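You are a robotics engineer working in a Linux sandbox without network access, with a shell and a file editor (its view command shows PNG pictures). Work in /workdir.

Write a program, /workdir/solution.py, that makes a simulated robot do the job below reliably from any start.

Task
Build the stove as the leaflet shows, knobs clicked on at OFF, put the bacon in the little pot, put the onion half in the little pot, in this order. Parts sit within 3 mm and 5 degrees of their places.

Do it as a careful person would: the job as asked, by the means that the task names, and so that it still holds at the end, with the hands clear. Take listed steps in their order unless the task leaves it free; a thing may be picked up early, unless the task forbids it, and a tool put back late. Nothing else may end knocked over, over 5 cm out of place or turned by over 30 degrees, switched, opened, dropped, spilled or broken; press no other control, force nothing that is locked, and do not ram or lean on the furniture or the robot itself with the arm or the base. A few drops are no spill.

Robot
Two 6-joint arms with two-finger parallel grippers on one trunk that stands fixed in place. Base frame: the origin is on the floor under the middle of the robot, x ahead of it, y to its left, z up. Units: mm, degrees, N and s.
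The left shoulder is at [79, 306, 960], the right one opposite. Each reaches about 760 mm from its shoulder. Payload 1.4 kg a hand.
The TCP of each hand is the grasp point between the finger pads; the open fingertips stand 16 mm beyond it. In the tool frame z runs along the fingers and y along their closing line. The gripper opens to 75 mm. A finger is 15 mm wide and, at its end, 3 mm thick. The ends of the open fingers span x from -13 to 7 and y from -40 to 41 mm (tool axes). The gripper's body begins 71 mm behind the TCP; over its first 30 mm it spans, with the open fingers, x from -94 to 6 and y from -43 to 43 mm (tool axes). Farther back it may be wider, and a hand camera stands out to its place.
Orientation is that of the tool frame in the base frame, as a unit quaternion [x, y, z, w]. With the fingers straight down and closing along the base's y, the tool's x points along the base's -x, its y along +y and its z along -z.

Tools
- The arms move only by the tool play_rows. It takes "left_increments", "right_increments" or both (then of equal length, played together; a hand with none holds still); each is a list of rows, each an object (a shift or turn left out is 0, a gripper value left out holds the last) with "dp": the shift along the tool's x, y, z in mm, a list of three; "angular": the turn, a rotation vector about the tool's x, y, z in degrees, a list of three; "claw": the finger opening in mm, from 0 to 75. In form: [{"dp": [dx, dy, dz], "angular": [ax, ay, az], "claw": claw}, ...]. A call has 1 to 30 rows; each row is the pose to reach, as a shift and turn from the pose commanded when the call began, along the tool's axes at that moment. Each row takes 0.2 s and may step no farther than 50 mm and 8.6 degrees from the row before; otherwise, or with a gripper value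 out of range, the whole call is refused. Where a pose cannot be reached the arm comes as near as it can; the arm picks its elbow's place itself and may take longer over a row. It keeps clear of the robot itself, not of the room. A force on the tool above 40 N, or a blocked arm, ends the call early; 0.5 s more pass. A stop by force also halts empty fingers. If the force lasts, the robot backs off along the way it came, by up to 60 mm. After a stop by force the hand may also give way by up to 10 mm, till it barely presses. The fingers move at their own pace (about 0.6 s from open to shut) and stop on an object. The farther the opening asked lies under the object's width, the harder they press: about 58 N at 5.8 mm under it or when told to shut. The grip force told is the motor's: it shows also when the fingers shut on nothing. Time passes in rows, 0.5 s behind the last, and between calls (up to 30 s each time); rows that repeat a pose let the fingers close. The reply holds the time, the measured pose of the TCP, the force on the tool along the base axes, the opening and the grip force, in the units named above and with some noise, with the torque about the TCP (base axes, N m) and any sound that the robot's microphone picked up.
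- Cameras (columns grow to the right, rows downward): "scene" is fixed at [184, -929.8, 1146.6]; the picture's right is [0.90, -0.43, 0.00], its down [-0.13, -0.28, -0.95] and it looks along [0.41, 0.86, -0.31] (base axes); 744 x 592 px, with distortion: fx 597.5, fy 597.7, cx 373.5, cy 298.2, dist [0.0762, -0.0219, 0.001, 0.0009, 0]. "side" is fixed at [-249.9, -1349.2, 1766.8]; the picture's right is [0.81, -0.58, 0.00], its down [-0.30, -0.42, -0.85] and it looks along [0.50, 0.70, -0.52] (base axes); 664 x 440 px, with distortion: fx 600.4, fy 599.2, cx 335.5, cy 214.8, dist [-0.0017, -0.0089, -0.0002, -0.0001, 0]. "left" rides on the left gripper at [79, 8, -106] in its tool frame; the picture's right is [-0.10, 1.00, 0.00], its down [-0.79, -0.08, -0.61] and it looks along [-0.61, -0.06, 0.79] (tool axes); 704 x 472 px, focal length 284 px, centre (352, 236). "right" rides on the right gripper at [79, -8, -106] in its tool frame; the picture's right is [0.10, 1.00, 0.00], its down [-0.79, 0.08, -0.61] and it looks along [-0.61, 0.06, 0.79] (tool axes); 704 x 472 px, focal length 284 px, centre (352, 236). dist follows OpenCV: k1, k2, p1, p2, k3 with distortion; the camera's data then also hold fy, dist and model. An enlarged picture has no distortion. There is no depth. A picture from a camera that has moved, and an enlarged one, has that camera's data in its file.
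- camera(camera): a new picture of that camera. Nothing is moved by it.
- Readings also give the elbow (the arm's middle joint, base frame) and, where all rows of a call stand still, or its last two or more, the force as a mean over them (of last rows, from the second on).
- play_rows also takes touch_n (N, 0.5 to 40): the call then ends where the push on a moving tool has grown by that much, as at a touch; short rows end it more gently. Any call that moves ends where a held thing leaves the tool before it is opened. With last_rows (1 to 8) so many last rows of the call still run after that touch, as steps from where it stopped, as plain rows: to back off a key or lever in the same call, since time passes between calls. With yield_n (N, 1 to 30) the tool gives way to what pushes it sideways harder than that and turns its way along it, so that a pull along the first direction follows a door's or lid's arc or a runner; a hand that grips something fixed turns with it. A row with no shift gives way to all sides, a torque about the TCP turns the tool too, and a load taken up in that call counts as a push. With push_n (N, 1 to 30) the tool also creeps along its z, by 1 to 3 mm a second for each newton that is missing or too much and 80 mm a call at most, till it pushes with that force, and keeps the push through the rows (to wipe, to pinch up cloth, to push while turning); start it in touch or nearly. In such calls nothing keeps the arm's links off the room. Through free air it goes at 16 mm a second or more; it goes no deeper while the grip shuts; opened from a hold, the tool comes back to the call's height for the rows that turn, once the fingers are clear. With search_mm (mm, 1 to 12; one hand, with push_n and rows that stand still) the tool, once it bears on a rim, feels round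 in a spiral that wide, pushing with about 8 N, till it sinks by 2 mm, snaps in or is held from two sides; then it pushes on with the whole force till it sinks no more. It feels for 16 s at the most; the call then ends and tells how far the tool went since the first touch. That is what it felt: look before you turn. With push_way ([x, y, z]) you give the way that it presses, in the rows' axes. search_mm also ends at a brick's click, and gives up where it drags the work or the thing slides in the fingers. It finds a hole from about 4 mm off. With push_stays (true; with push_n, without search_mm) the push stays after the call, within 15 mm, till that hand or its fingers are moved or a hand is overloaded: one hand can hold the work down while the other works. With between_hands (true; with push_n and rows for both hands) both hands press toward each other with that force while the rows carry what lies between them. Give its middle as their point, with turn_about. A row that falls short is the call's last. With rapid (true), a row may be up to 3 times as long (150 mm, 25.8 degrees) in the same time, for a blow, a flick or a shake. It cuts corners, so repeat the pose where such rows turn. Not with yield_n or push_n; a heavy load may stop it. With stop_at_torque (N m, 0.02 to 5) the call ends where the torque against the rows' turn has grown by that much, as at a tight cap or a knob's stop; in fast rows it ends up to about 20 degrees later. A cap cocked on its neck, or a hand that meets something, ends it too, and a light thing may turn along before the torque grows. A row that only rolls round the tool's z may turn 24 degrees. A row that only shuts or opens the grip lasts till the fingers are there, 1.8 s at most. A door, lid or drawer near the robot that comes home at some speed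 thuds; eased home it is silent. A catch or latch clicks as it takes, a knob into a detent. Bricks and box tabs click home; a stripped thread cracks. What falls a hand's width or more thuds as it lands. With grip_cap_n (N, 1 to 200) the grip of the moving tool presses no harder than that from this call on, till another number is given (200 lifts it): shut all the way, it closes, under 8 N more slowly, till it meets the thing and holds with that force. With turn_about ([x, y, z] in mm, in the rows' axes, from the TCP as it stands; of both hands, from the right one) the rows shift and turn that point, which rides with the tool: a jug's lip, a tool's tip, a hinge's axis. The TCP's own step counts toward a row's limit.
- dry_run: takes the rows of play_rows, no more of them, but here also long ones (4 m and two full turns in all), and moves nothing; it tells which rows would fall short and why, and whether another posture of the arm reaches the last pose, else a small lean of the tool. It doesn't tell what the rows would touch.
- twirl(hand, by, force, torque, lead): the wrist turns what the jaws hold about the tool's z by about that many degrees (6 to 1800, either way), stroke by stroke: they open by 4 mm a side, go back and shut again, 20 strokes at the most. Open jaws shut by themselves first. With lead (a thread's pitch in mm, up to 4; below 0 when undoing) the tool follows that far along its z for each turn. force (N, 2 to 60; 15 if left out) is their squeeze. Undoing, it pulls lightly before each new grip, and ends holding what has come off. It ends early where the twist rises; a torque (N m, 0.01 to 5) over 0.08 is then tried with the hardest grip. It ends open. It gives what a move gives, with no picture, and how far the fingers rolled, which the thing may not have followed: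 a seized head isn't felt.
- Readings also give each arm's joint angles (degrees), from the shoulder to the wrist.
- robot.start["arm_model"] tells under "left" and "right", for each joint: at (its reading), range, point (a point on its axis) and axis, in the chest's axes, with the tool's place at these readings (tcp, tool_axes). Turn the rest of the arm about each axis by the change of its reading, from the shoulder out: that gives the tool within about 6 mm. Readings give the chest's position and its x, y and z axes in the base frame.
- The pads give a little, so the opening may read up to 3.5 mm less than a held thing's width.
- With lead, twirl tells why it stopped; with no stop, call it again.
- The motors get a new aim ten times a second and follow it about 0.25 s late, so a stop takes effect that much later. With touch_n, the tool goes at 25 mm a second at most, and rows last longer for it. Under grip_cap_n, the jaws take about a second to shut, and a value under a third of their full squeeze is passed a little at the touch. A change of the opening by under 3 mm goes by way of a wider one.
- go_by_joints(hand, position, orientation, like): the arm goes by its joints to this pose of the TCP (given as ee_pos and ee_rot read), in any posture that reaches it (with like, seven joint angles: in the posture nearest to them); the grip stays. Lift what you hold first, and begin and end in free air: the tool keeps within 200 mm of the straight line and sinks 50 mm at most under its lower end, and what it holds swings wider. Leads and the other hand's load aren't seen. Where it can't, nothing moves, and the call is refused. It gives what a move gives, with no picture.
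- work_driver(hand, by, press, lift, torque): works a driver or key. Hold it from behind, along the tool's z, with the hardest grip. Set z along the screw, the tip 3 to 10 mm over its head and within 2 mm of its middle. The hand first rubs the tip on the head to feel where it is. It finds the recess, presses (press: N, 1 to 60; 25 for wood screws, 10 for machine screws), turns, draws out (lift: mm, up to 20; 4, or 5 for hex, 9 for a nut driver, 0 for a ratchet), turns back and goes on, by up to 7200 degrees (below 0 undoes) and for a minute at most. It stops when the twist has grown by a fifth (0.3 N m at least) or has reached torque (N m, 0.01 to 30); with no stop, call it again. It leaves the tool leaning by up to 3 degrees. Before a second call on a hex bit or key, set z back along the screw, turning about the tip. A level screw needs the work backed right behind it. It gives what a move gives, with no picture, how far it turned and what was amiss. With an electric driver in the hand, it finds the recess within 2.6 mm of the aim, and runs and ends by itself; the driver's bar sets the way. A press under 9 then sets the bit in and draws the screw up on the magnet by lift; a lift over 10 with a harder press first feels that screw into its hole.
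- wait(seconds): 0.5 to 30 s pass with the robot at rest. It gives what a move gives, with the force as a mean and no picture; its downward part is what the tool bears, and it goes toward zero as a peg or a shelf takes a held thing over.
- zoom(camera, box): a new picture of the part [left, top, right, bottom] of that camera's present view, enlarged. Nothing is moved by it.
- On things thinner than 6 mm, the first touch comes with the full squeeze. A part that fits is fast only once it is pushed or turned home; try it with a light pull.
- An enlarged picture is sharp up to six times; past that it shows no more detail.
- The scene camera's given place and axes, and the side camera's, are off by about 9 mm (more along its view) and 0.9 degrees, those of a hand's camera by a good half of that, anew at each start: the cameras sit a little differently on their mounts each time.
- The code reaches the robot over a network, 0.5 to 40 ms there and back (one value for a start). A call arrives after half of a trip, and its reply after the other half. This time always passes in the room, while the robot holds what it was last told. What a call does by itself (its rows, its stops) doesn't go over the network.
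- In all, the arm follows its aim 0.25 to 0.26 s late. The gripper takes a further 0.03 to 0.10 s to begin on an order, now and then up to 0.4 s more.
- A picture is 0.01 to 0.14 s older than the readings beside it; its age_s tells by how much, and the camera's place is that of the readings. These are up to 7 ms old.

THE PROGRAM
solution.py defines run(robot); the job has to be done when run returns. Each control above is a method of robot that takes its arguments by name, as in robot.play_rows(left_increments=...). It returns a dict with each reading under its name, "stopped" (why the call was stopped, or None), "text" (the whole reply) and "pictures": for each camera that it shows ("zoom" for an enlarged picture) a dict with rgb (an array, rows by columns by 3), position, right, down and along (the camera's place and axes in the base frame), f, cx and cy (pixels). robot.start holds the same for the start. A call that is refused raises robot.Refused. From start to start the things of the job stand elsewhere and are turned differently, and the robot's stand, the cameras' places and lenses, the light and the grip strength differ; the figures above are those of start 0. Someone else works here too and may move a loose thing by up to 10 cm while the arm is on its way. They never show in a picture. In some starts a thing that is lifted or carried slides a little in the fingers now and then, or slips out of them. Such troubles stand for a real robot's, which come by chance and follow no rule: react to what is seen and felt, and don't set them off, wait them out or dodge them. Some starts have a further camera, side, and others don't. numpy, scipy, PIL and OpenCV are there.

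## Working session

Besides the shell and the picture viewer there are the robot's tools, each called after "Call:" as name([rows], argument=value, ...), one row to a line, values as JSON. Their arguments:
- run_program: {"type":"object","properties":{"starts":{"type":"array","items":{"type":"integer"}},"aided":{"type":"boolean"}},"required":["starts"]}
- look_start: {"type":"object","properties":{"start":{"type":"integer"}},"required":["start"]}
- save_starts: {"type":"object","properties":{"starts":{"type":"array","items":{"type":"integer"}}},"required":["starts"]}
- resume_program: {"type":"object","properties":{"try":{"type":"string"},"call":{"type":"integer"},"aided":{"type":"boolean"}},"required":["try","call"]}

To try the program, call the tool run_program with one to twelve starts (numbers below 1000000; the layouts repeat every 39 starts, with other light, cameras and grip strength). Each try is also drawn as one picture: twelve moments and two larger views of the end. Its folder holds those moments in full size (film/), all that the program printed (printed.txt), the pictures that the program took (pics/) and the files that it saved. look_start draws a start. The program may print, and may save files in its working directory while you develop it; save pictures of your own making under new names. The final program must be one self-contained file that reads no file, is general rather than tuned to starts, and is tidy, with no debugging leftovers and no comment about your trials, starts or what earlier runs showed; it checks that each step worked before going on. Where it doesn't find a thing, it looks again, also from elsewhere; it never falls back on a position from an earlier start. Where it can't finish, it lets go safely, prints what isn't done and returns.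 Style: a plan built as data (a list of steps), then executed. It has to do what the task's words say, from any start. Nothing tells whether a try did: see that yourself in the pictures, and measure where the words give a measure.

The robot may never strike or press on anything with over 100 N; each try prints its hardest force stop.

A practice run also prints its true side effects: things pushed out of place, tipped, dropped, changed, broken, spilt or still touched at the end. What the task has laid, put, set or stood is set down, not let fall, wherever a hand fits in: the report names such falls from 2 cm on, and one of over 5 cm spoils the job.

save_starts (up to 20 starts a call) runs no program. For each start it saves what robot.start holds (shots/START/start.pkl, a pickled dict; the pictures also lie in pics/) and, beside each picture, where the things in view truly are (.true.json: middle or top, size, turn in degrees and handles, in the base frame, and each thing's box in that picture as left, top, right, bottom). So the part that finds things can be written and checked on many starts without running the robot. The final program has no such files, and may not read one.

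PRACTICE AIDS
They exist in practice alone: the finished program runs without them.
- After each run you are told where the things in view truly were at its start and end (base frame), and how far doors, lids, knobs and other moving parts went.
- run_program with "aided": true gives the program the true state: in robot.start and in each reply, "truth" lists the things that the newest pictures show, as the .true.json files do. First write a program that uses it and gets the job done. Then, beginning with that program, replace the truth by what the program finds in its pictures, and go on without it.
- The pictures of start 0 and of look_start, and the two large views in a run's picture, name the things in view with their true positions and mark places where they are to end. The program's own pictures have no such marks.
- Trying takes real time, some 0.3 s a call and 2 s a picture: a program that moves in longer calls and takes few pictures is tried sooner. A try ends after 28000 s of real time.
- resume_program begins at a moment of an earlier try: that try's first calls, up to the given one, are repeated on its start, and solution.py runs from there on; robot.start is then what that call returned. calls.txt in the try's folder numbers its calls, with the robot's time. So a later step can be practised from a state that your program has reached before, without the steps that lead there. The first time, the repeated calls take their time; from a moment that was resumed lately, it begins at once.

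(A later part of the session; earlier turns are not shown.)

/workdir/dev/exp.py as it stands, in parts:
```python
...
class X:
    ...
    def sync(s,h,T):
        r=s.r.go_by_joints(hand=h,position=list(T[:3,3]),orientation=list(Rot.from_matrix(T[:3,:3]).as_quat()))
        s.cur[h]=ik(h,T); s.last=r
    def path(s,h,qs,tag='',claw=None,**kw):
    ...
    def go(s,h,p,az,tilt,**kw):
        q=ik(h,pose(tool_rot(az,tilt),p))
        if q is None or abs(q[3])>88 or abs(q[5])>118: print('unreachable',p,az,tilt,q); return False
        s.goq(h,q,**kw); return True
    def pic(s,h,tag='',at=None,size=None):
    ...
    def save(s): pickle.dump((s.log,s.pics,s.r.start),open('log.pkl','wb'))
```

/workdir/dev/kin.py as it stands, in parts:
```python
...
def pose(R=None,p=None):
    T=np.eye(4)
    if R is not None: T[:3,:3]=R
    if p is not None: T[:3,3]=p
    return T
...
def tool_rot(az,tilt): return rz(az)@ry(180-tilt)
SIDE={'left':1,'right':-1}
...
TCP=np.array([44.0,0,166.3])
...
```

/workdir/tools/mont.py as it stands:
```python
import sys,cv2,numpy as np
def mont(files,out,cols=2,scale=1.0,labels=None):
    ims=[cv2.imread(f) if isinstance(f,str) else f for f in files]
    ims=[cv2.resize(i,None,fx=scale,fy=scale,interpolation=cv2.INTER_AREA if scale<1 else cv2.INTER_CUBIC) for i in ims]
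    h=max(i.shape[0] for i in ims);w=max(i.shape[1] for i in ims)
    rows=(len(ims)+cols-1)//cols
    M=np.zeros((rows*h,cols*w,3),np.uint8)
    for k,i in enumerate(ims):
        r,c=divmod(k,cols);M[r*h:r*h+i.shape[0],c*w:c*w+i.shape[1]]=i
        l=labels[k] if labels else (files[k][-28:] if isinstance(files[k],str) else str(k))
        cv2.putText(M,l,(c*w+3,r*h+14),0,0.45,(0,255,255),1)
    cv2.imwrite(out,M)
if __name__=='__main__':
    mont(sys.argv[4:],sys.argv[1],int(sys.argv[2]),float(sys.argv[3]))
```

View /workdir/view/a.png

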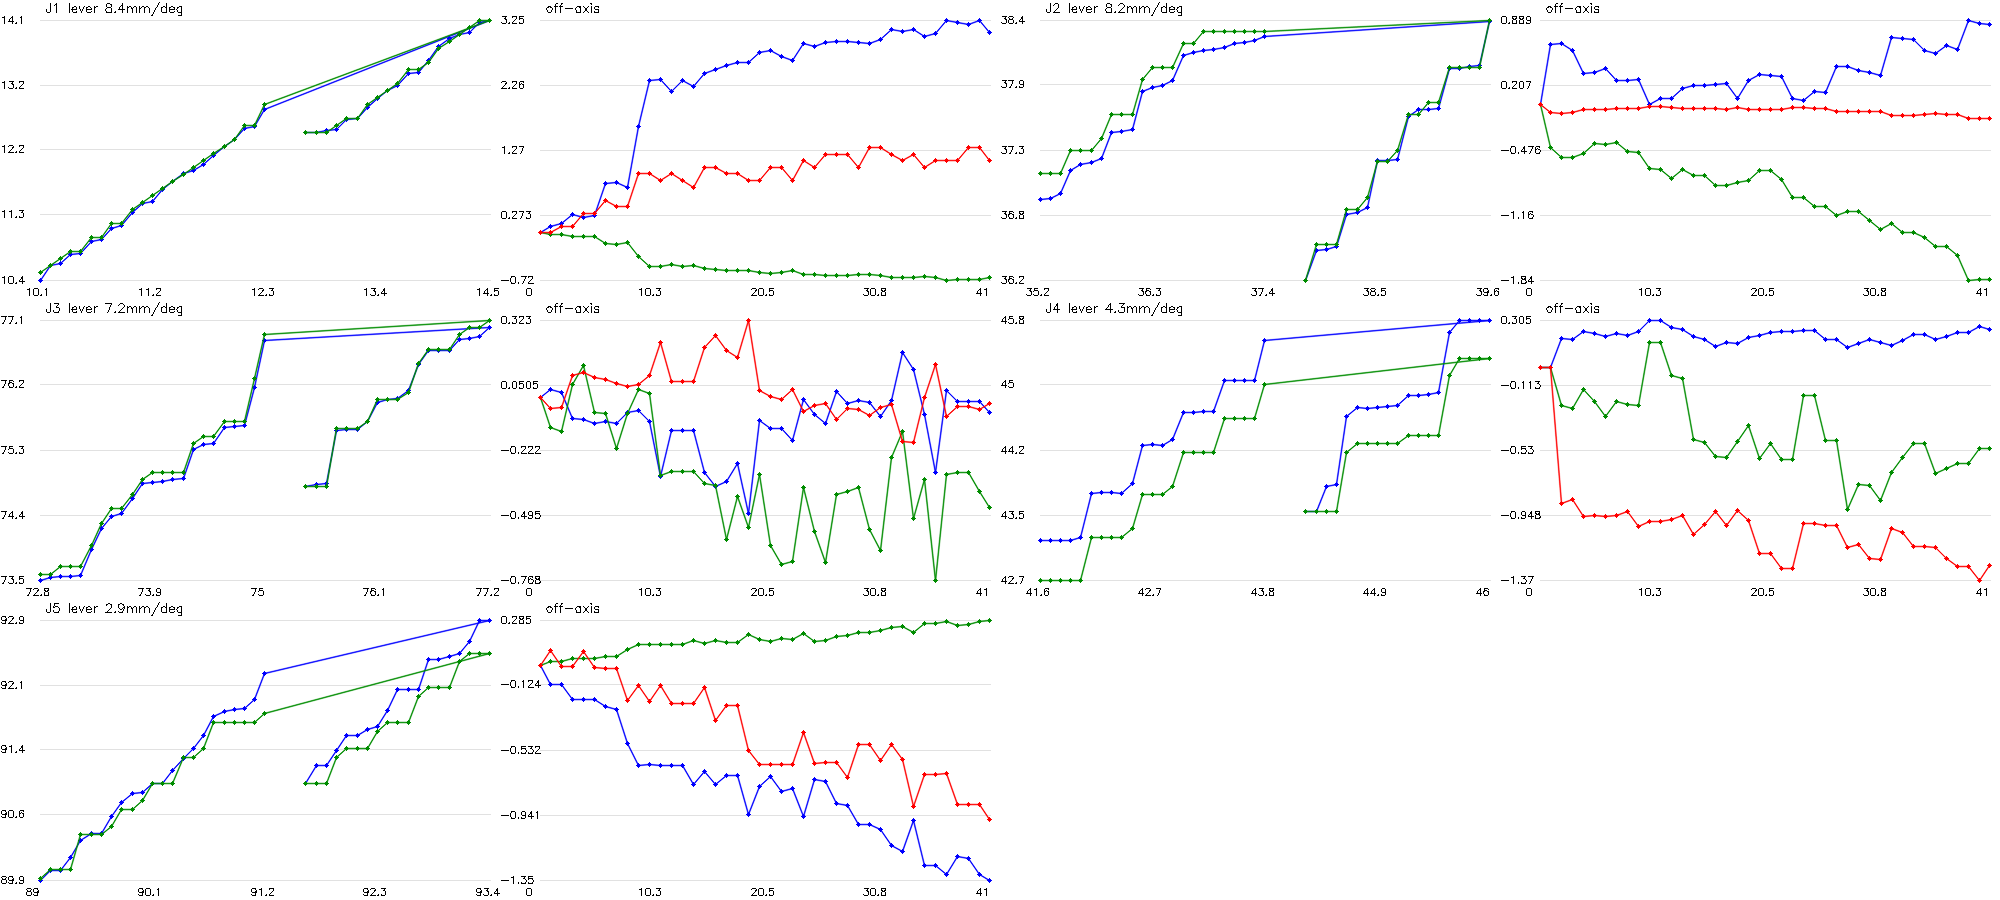

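View /workdir/view/b.png

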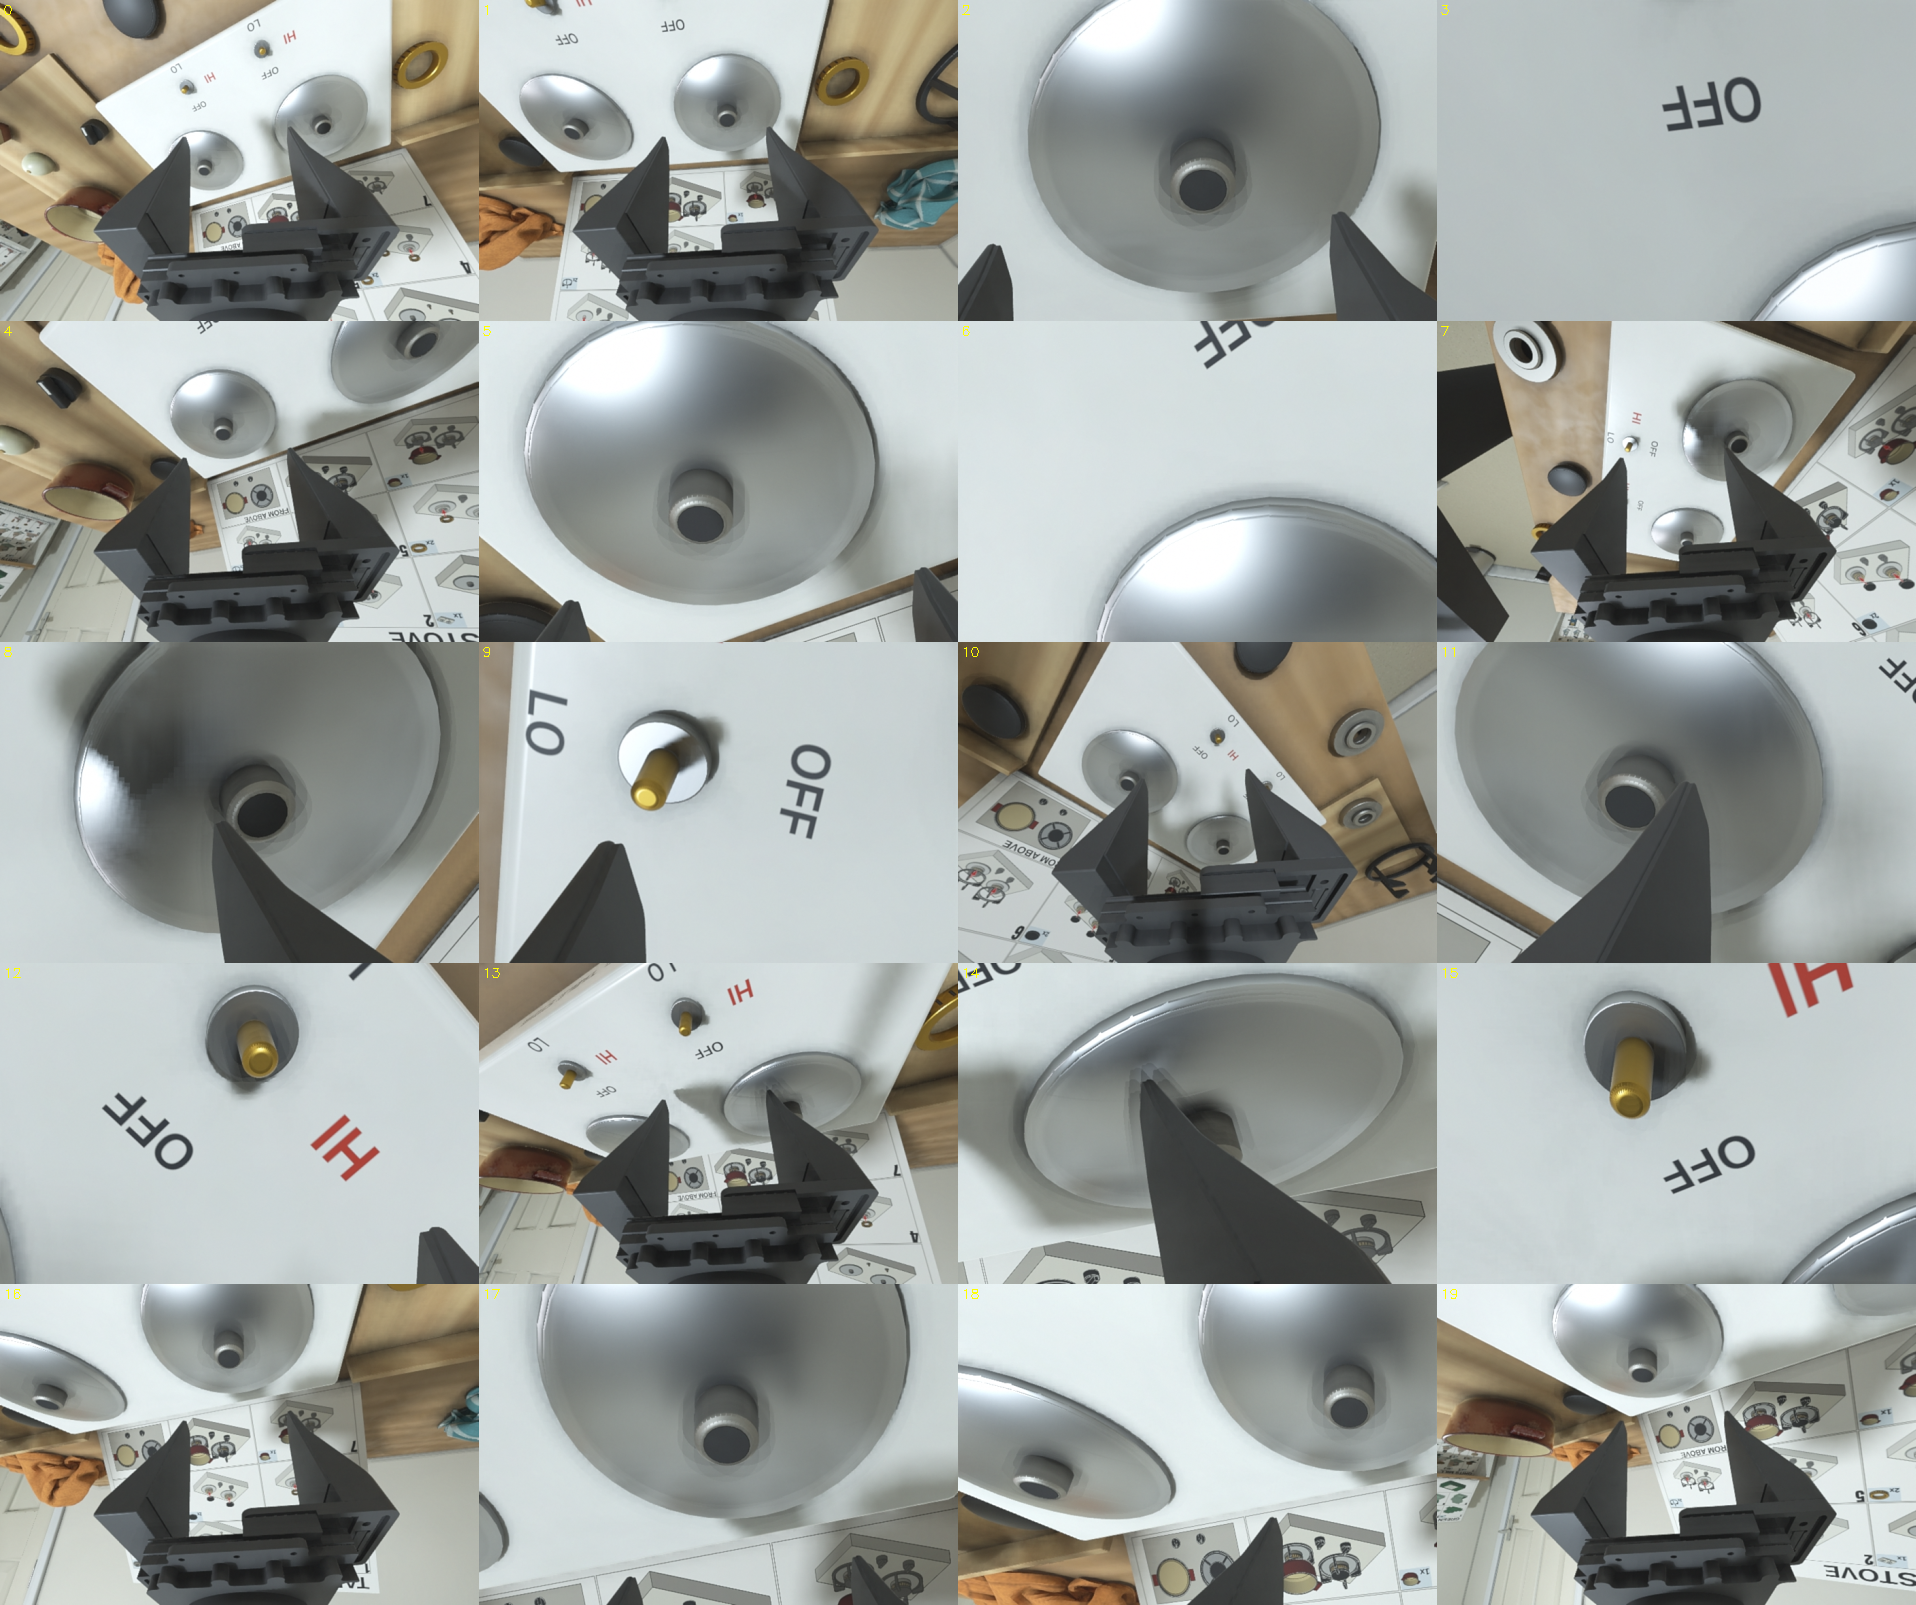

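```bash
cd /workdir
cat > solution.py <<'E'
import sys; sys.path.insert(0,'/workdir/dev')
from exp import *
def run(robot):
    x=X(robot)
    todo={'left':[('base',(289,219,749),110),('base',(335,355,758),110),('ring',(512,338,755),100),('cover',(320,55,747),110),('support',(520,498,774),200)],
          'right':[('knob',(410,-100,762),80),('ring',(271,-97,746),100),('bacon',(342,-247,762),90),('onion',(417,-249,763),90),('pot',(540,-246,777),240)]}
    for h,L in todo.items():
        s=SIDE[h]
        x.sync(h,pose(tool_rot(0,10),[380,300*s,950]))
        for name,p,size in L:
            p=np.array(p,float); rad=np.degrees(np.arctan2(p[1]-300*s,p[0]-60)); far=np.hypot(p[0]-60,p[1]-300*s)>440
            for daz,t,back,up in [(0,0,0,75),(-40,15,15,55),(40,30,40,45),(0,45,70,50)]:
                az=rad+daz; u=np.array([np.cos(np.radians(az)),np.sin(np.radians(az)),0])
                if size>150: back+=45 if t>0 else 10; up+=25
                if t>20 and np.hypot(p[0]-60,p[1]-300*s)<400: continue
                if not far or True:
                    P=p-u*back+[0,0,up]
                    if P[0]>360 and P[0]<610 and abs(P[1]-125)<200: P[2]=max(P[2],850)
                    x.go(h,[P[0],P[1],900],az,t)
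                    if x.go(h,P,az,t):
                        x.pic(h,name+'_full'); x.pic(h,name,p,size*1.15)
                        x.go(h,[P[0],P[1],900],az,t)
        x.go(h,(300,400*s,980),0,0)
    x.save()
E
```

```text
(no output)
```

Call:
run_program(starts=[9], aided=true)

```text
start 9: the program ran to its end; ended at 235 s after 135 calls; force stops 0; side effects: none; picture: runs/006_start9/film.png
truly, at the start (base frame, mm): table stove middle [485.0, 125.0, 775.0], turned -90.0 degrees; alloy ring base middle [335.0, 355.0, 758.0], turned -90.0 degrees; brass flame ring middle [512.0, 338.0, 755.0], turned -78.0 degrees; black flame cover middle [573.0, -109.0, 756.0], turned 26.0 degrees; pan support middle [326.0, 568.0, 771.0], turned 88.0 degrees; alloy ring base middle [289.0, 219.0, 749.0], turned 130.0 degrees; brass flame ring middle [271.0, -97.0, 746.0], turned -165.0 degrees; black flame cover middle [320.0, 55.0, 747.0], turned -156.0 degrees; pan support middle [520.0, 498.0, 774.0], turned -45.0 degrees; little pot middle [540.0, -246.0, 777.0], turned -89.0 degrees; stove knob middle [251.0, -255.0, 753.0], turned 69.0 degrees; stove knob middle [410.0, -100.0, 762.0], turned 64.0 degrees; bacon middle [342.0, -247.0, 762.0], turned -143.0 degrees; little pot top [540.0, -246.0, 753.0], turned 91.0 degrees; onion half middle [417.0, -249.0, 763.0], turned -3.0 degrees; little pot board middle [471.0, -199.0, 759.0], turned -89.0 degrees
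truly, at the end (base frame, mm): table stove middle [485.0, 125.0, 775.0], turned -90.0 degrees; alloy ring base middle [335.0, 355.0, 758.0], turned -90.0 degrees; brass flame ring middle [512.0, 338.0, 755.0], turned -78.0 degrees; black flame cover middle [573.0, -109.0, 756.0], turned 26.0 degrees; pan support middle [326.0, 568.0, 771.0], turned 88.0 degrees; alloy ring base middle [289.0, 219.0, 749.0], turned 130.0 degrees; brass flame ring middle [271.0, -97.0, 746.0], turned -165.0 degrees; black flame cover middle [320.0, 55.0, 747.0], turned -156.0 degrees; pan support middle [520.0, 498.0, 774.0], turned -45.0 degrees; little pot middle [540.0, -246.0, 777.0], turned -89.0 degrees; stove knob middle [251.0, -255.0, 753.0], turned 69.0 degrees; stove knob middle [410.0, -100.0, 762.0], turned 64.0 degrees; bacon middle [342.0, -247.0, 762.0], turned -143.0 degrees; little pot top [540.0, -246.0, 753.0], turned 91.0 degrees; onion half middle [417.0, -249.0, 763.0], turned -3.0 degrees; stove grate board middle [450.0, 440.0, 759.0], turned -90.0 degrees
unreachable [np.float64(512.0), np.float64(338.0), 900] 4.805601243468985 0 [-4.81 60.96 30.88 88.17 90.   -0.  ]
unreachable [np.float64(512.0), np.float64(338.0), 900] 4.805601243468985 0 [-4.81 60.96 30.88 88.17 90.   -0.  ]
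unreachable [np.float64(510.8147580131967), np.float64(494.0463523622021), 900] 23.288725383466506 0 None
unreachable [510.81 494.05 874.  ] 23.288725383466506 0 None
unreachable [np.float64(530.062686838412), np.float64(-247.11794773067865), 900] 6.418786730238786 0 None
unreachable [ 530.06 -247.12  877.  ] 6.418786730238786 0 None
```

```bash
cd /workdir; python3 - <<'E'
import sys; sys.path[:0]=['dev','tools']
from mont import mont
import pickle,glob
log,pics,start=pickle.load(open(sorted(glob.glob('runs/*_start9/log.pkl'))[-1],'rb'))
P=[(i,p) for i,p in enumerate(pics) if '_full' not in p['tag']]
print(len(P))
mont([p['rgb'][...,::-1] for i,p in P],'view/b.png',5,0.56,[f"{i} {p['tag']}" for i,p in P])
E
```

```text
26
```

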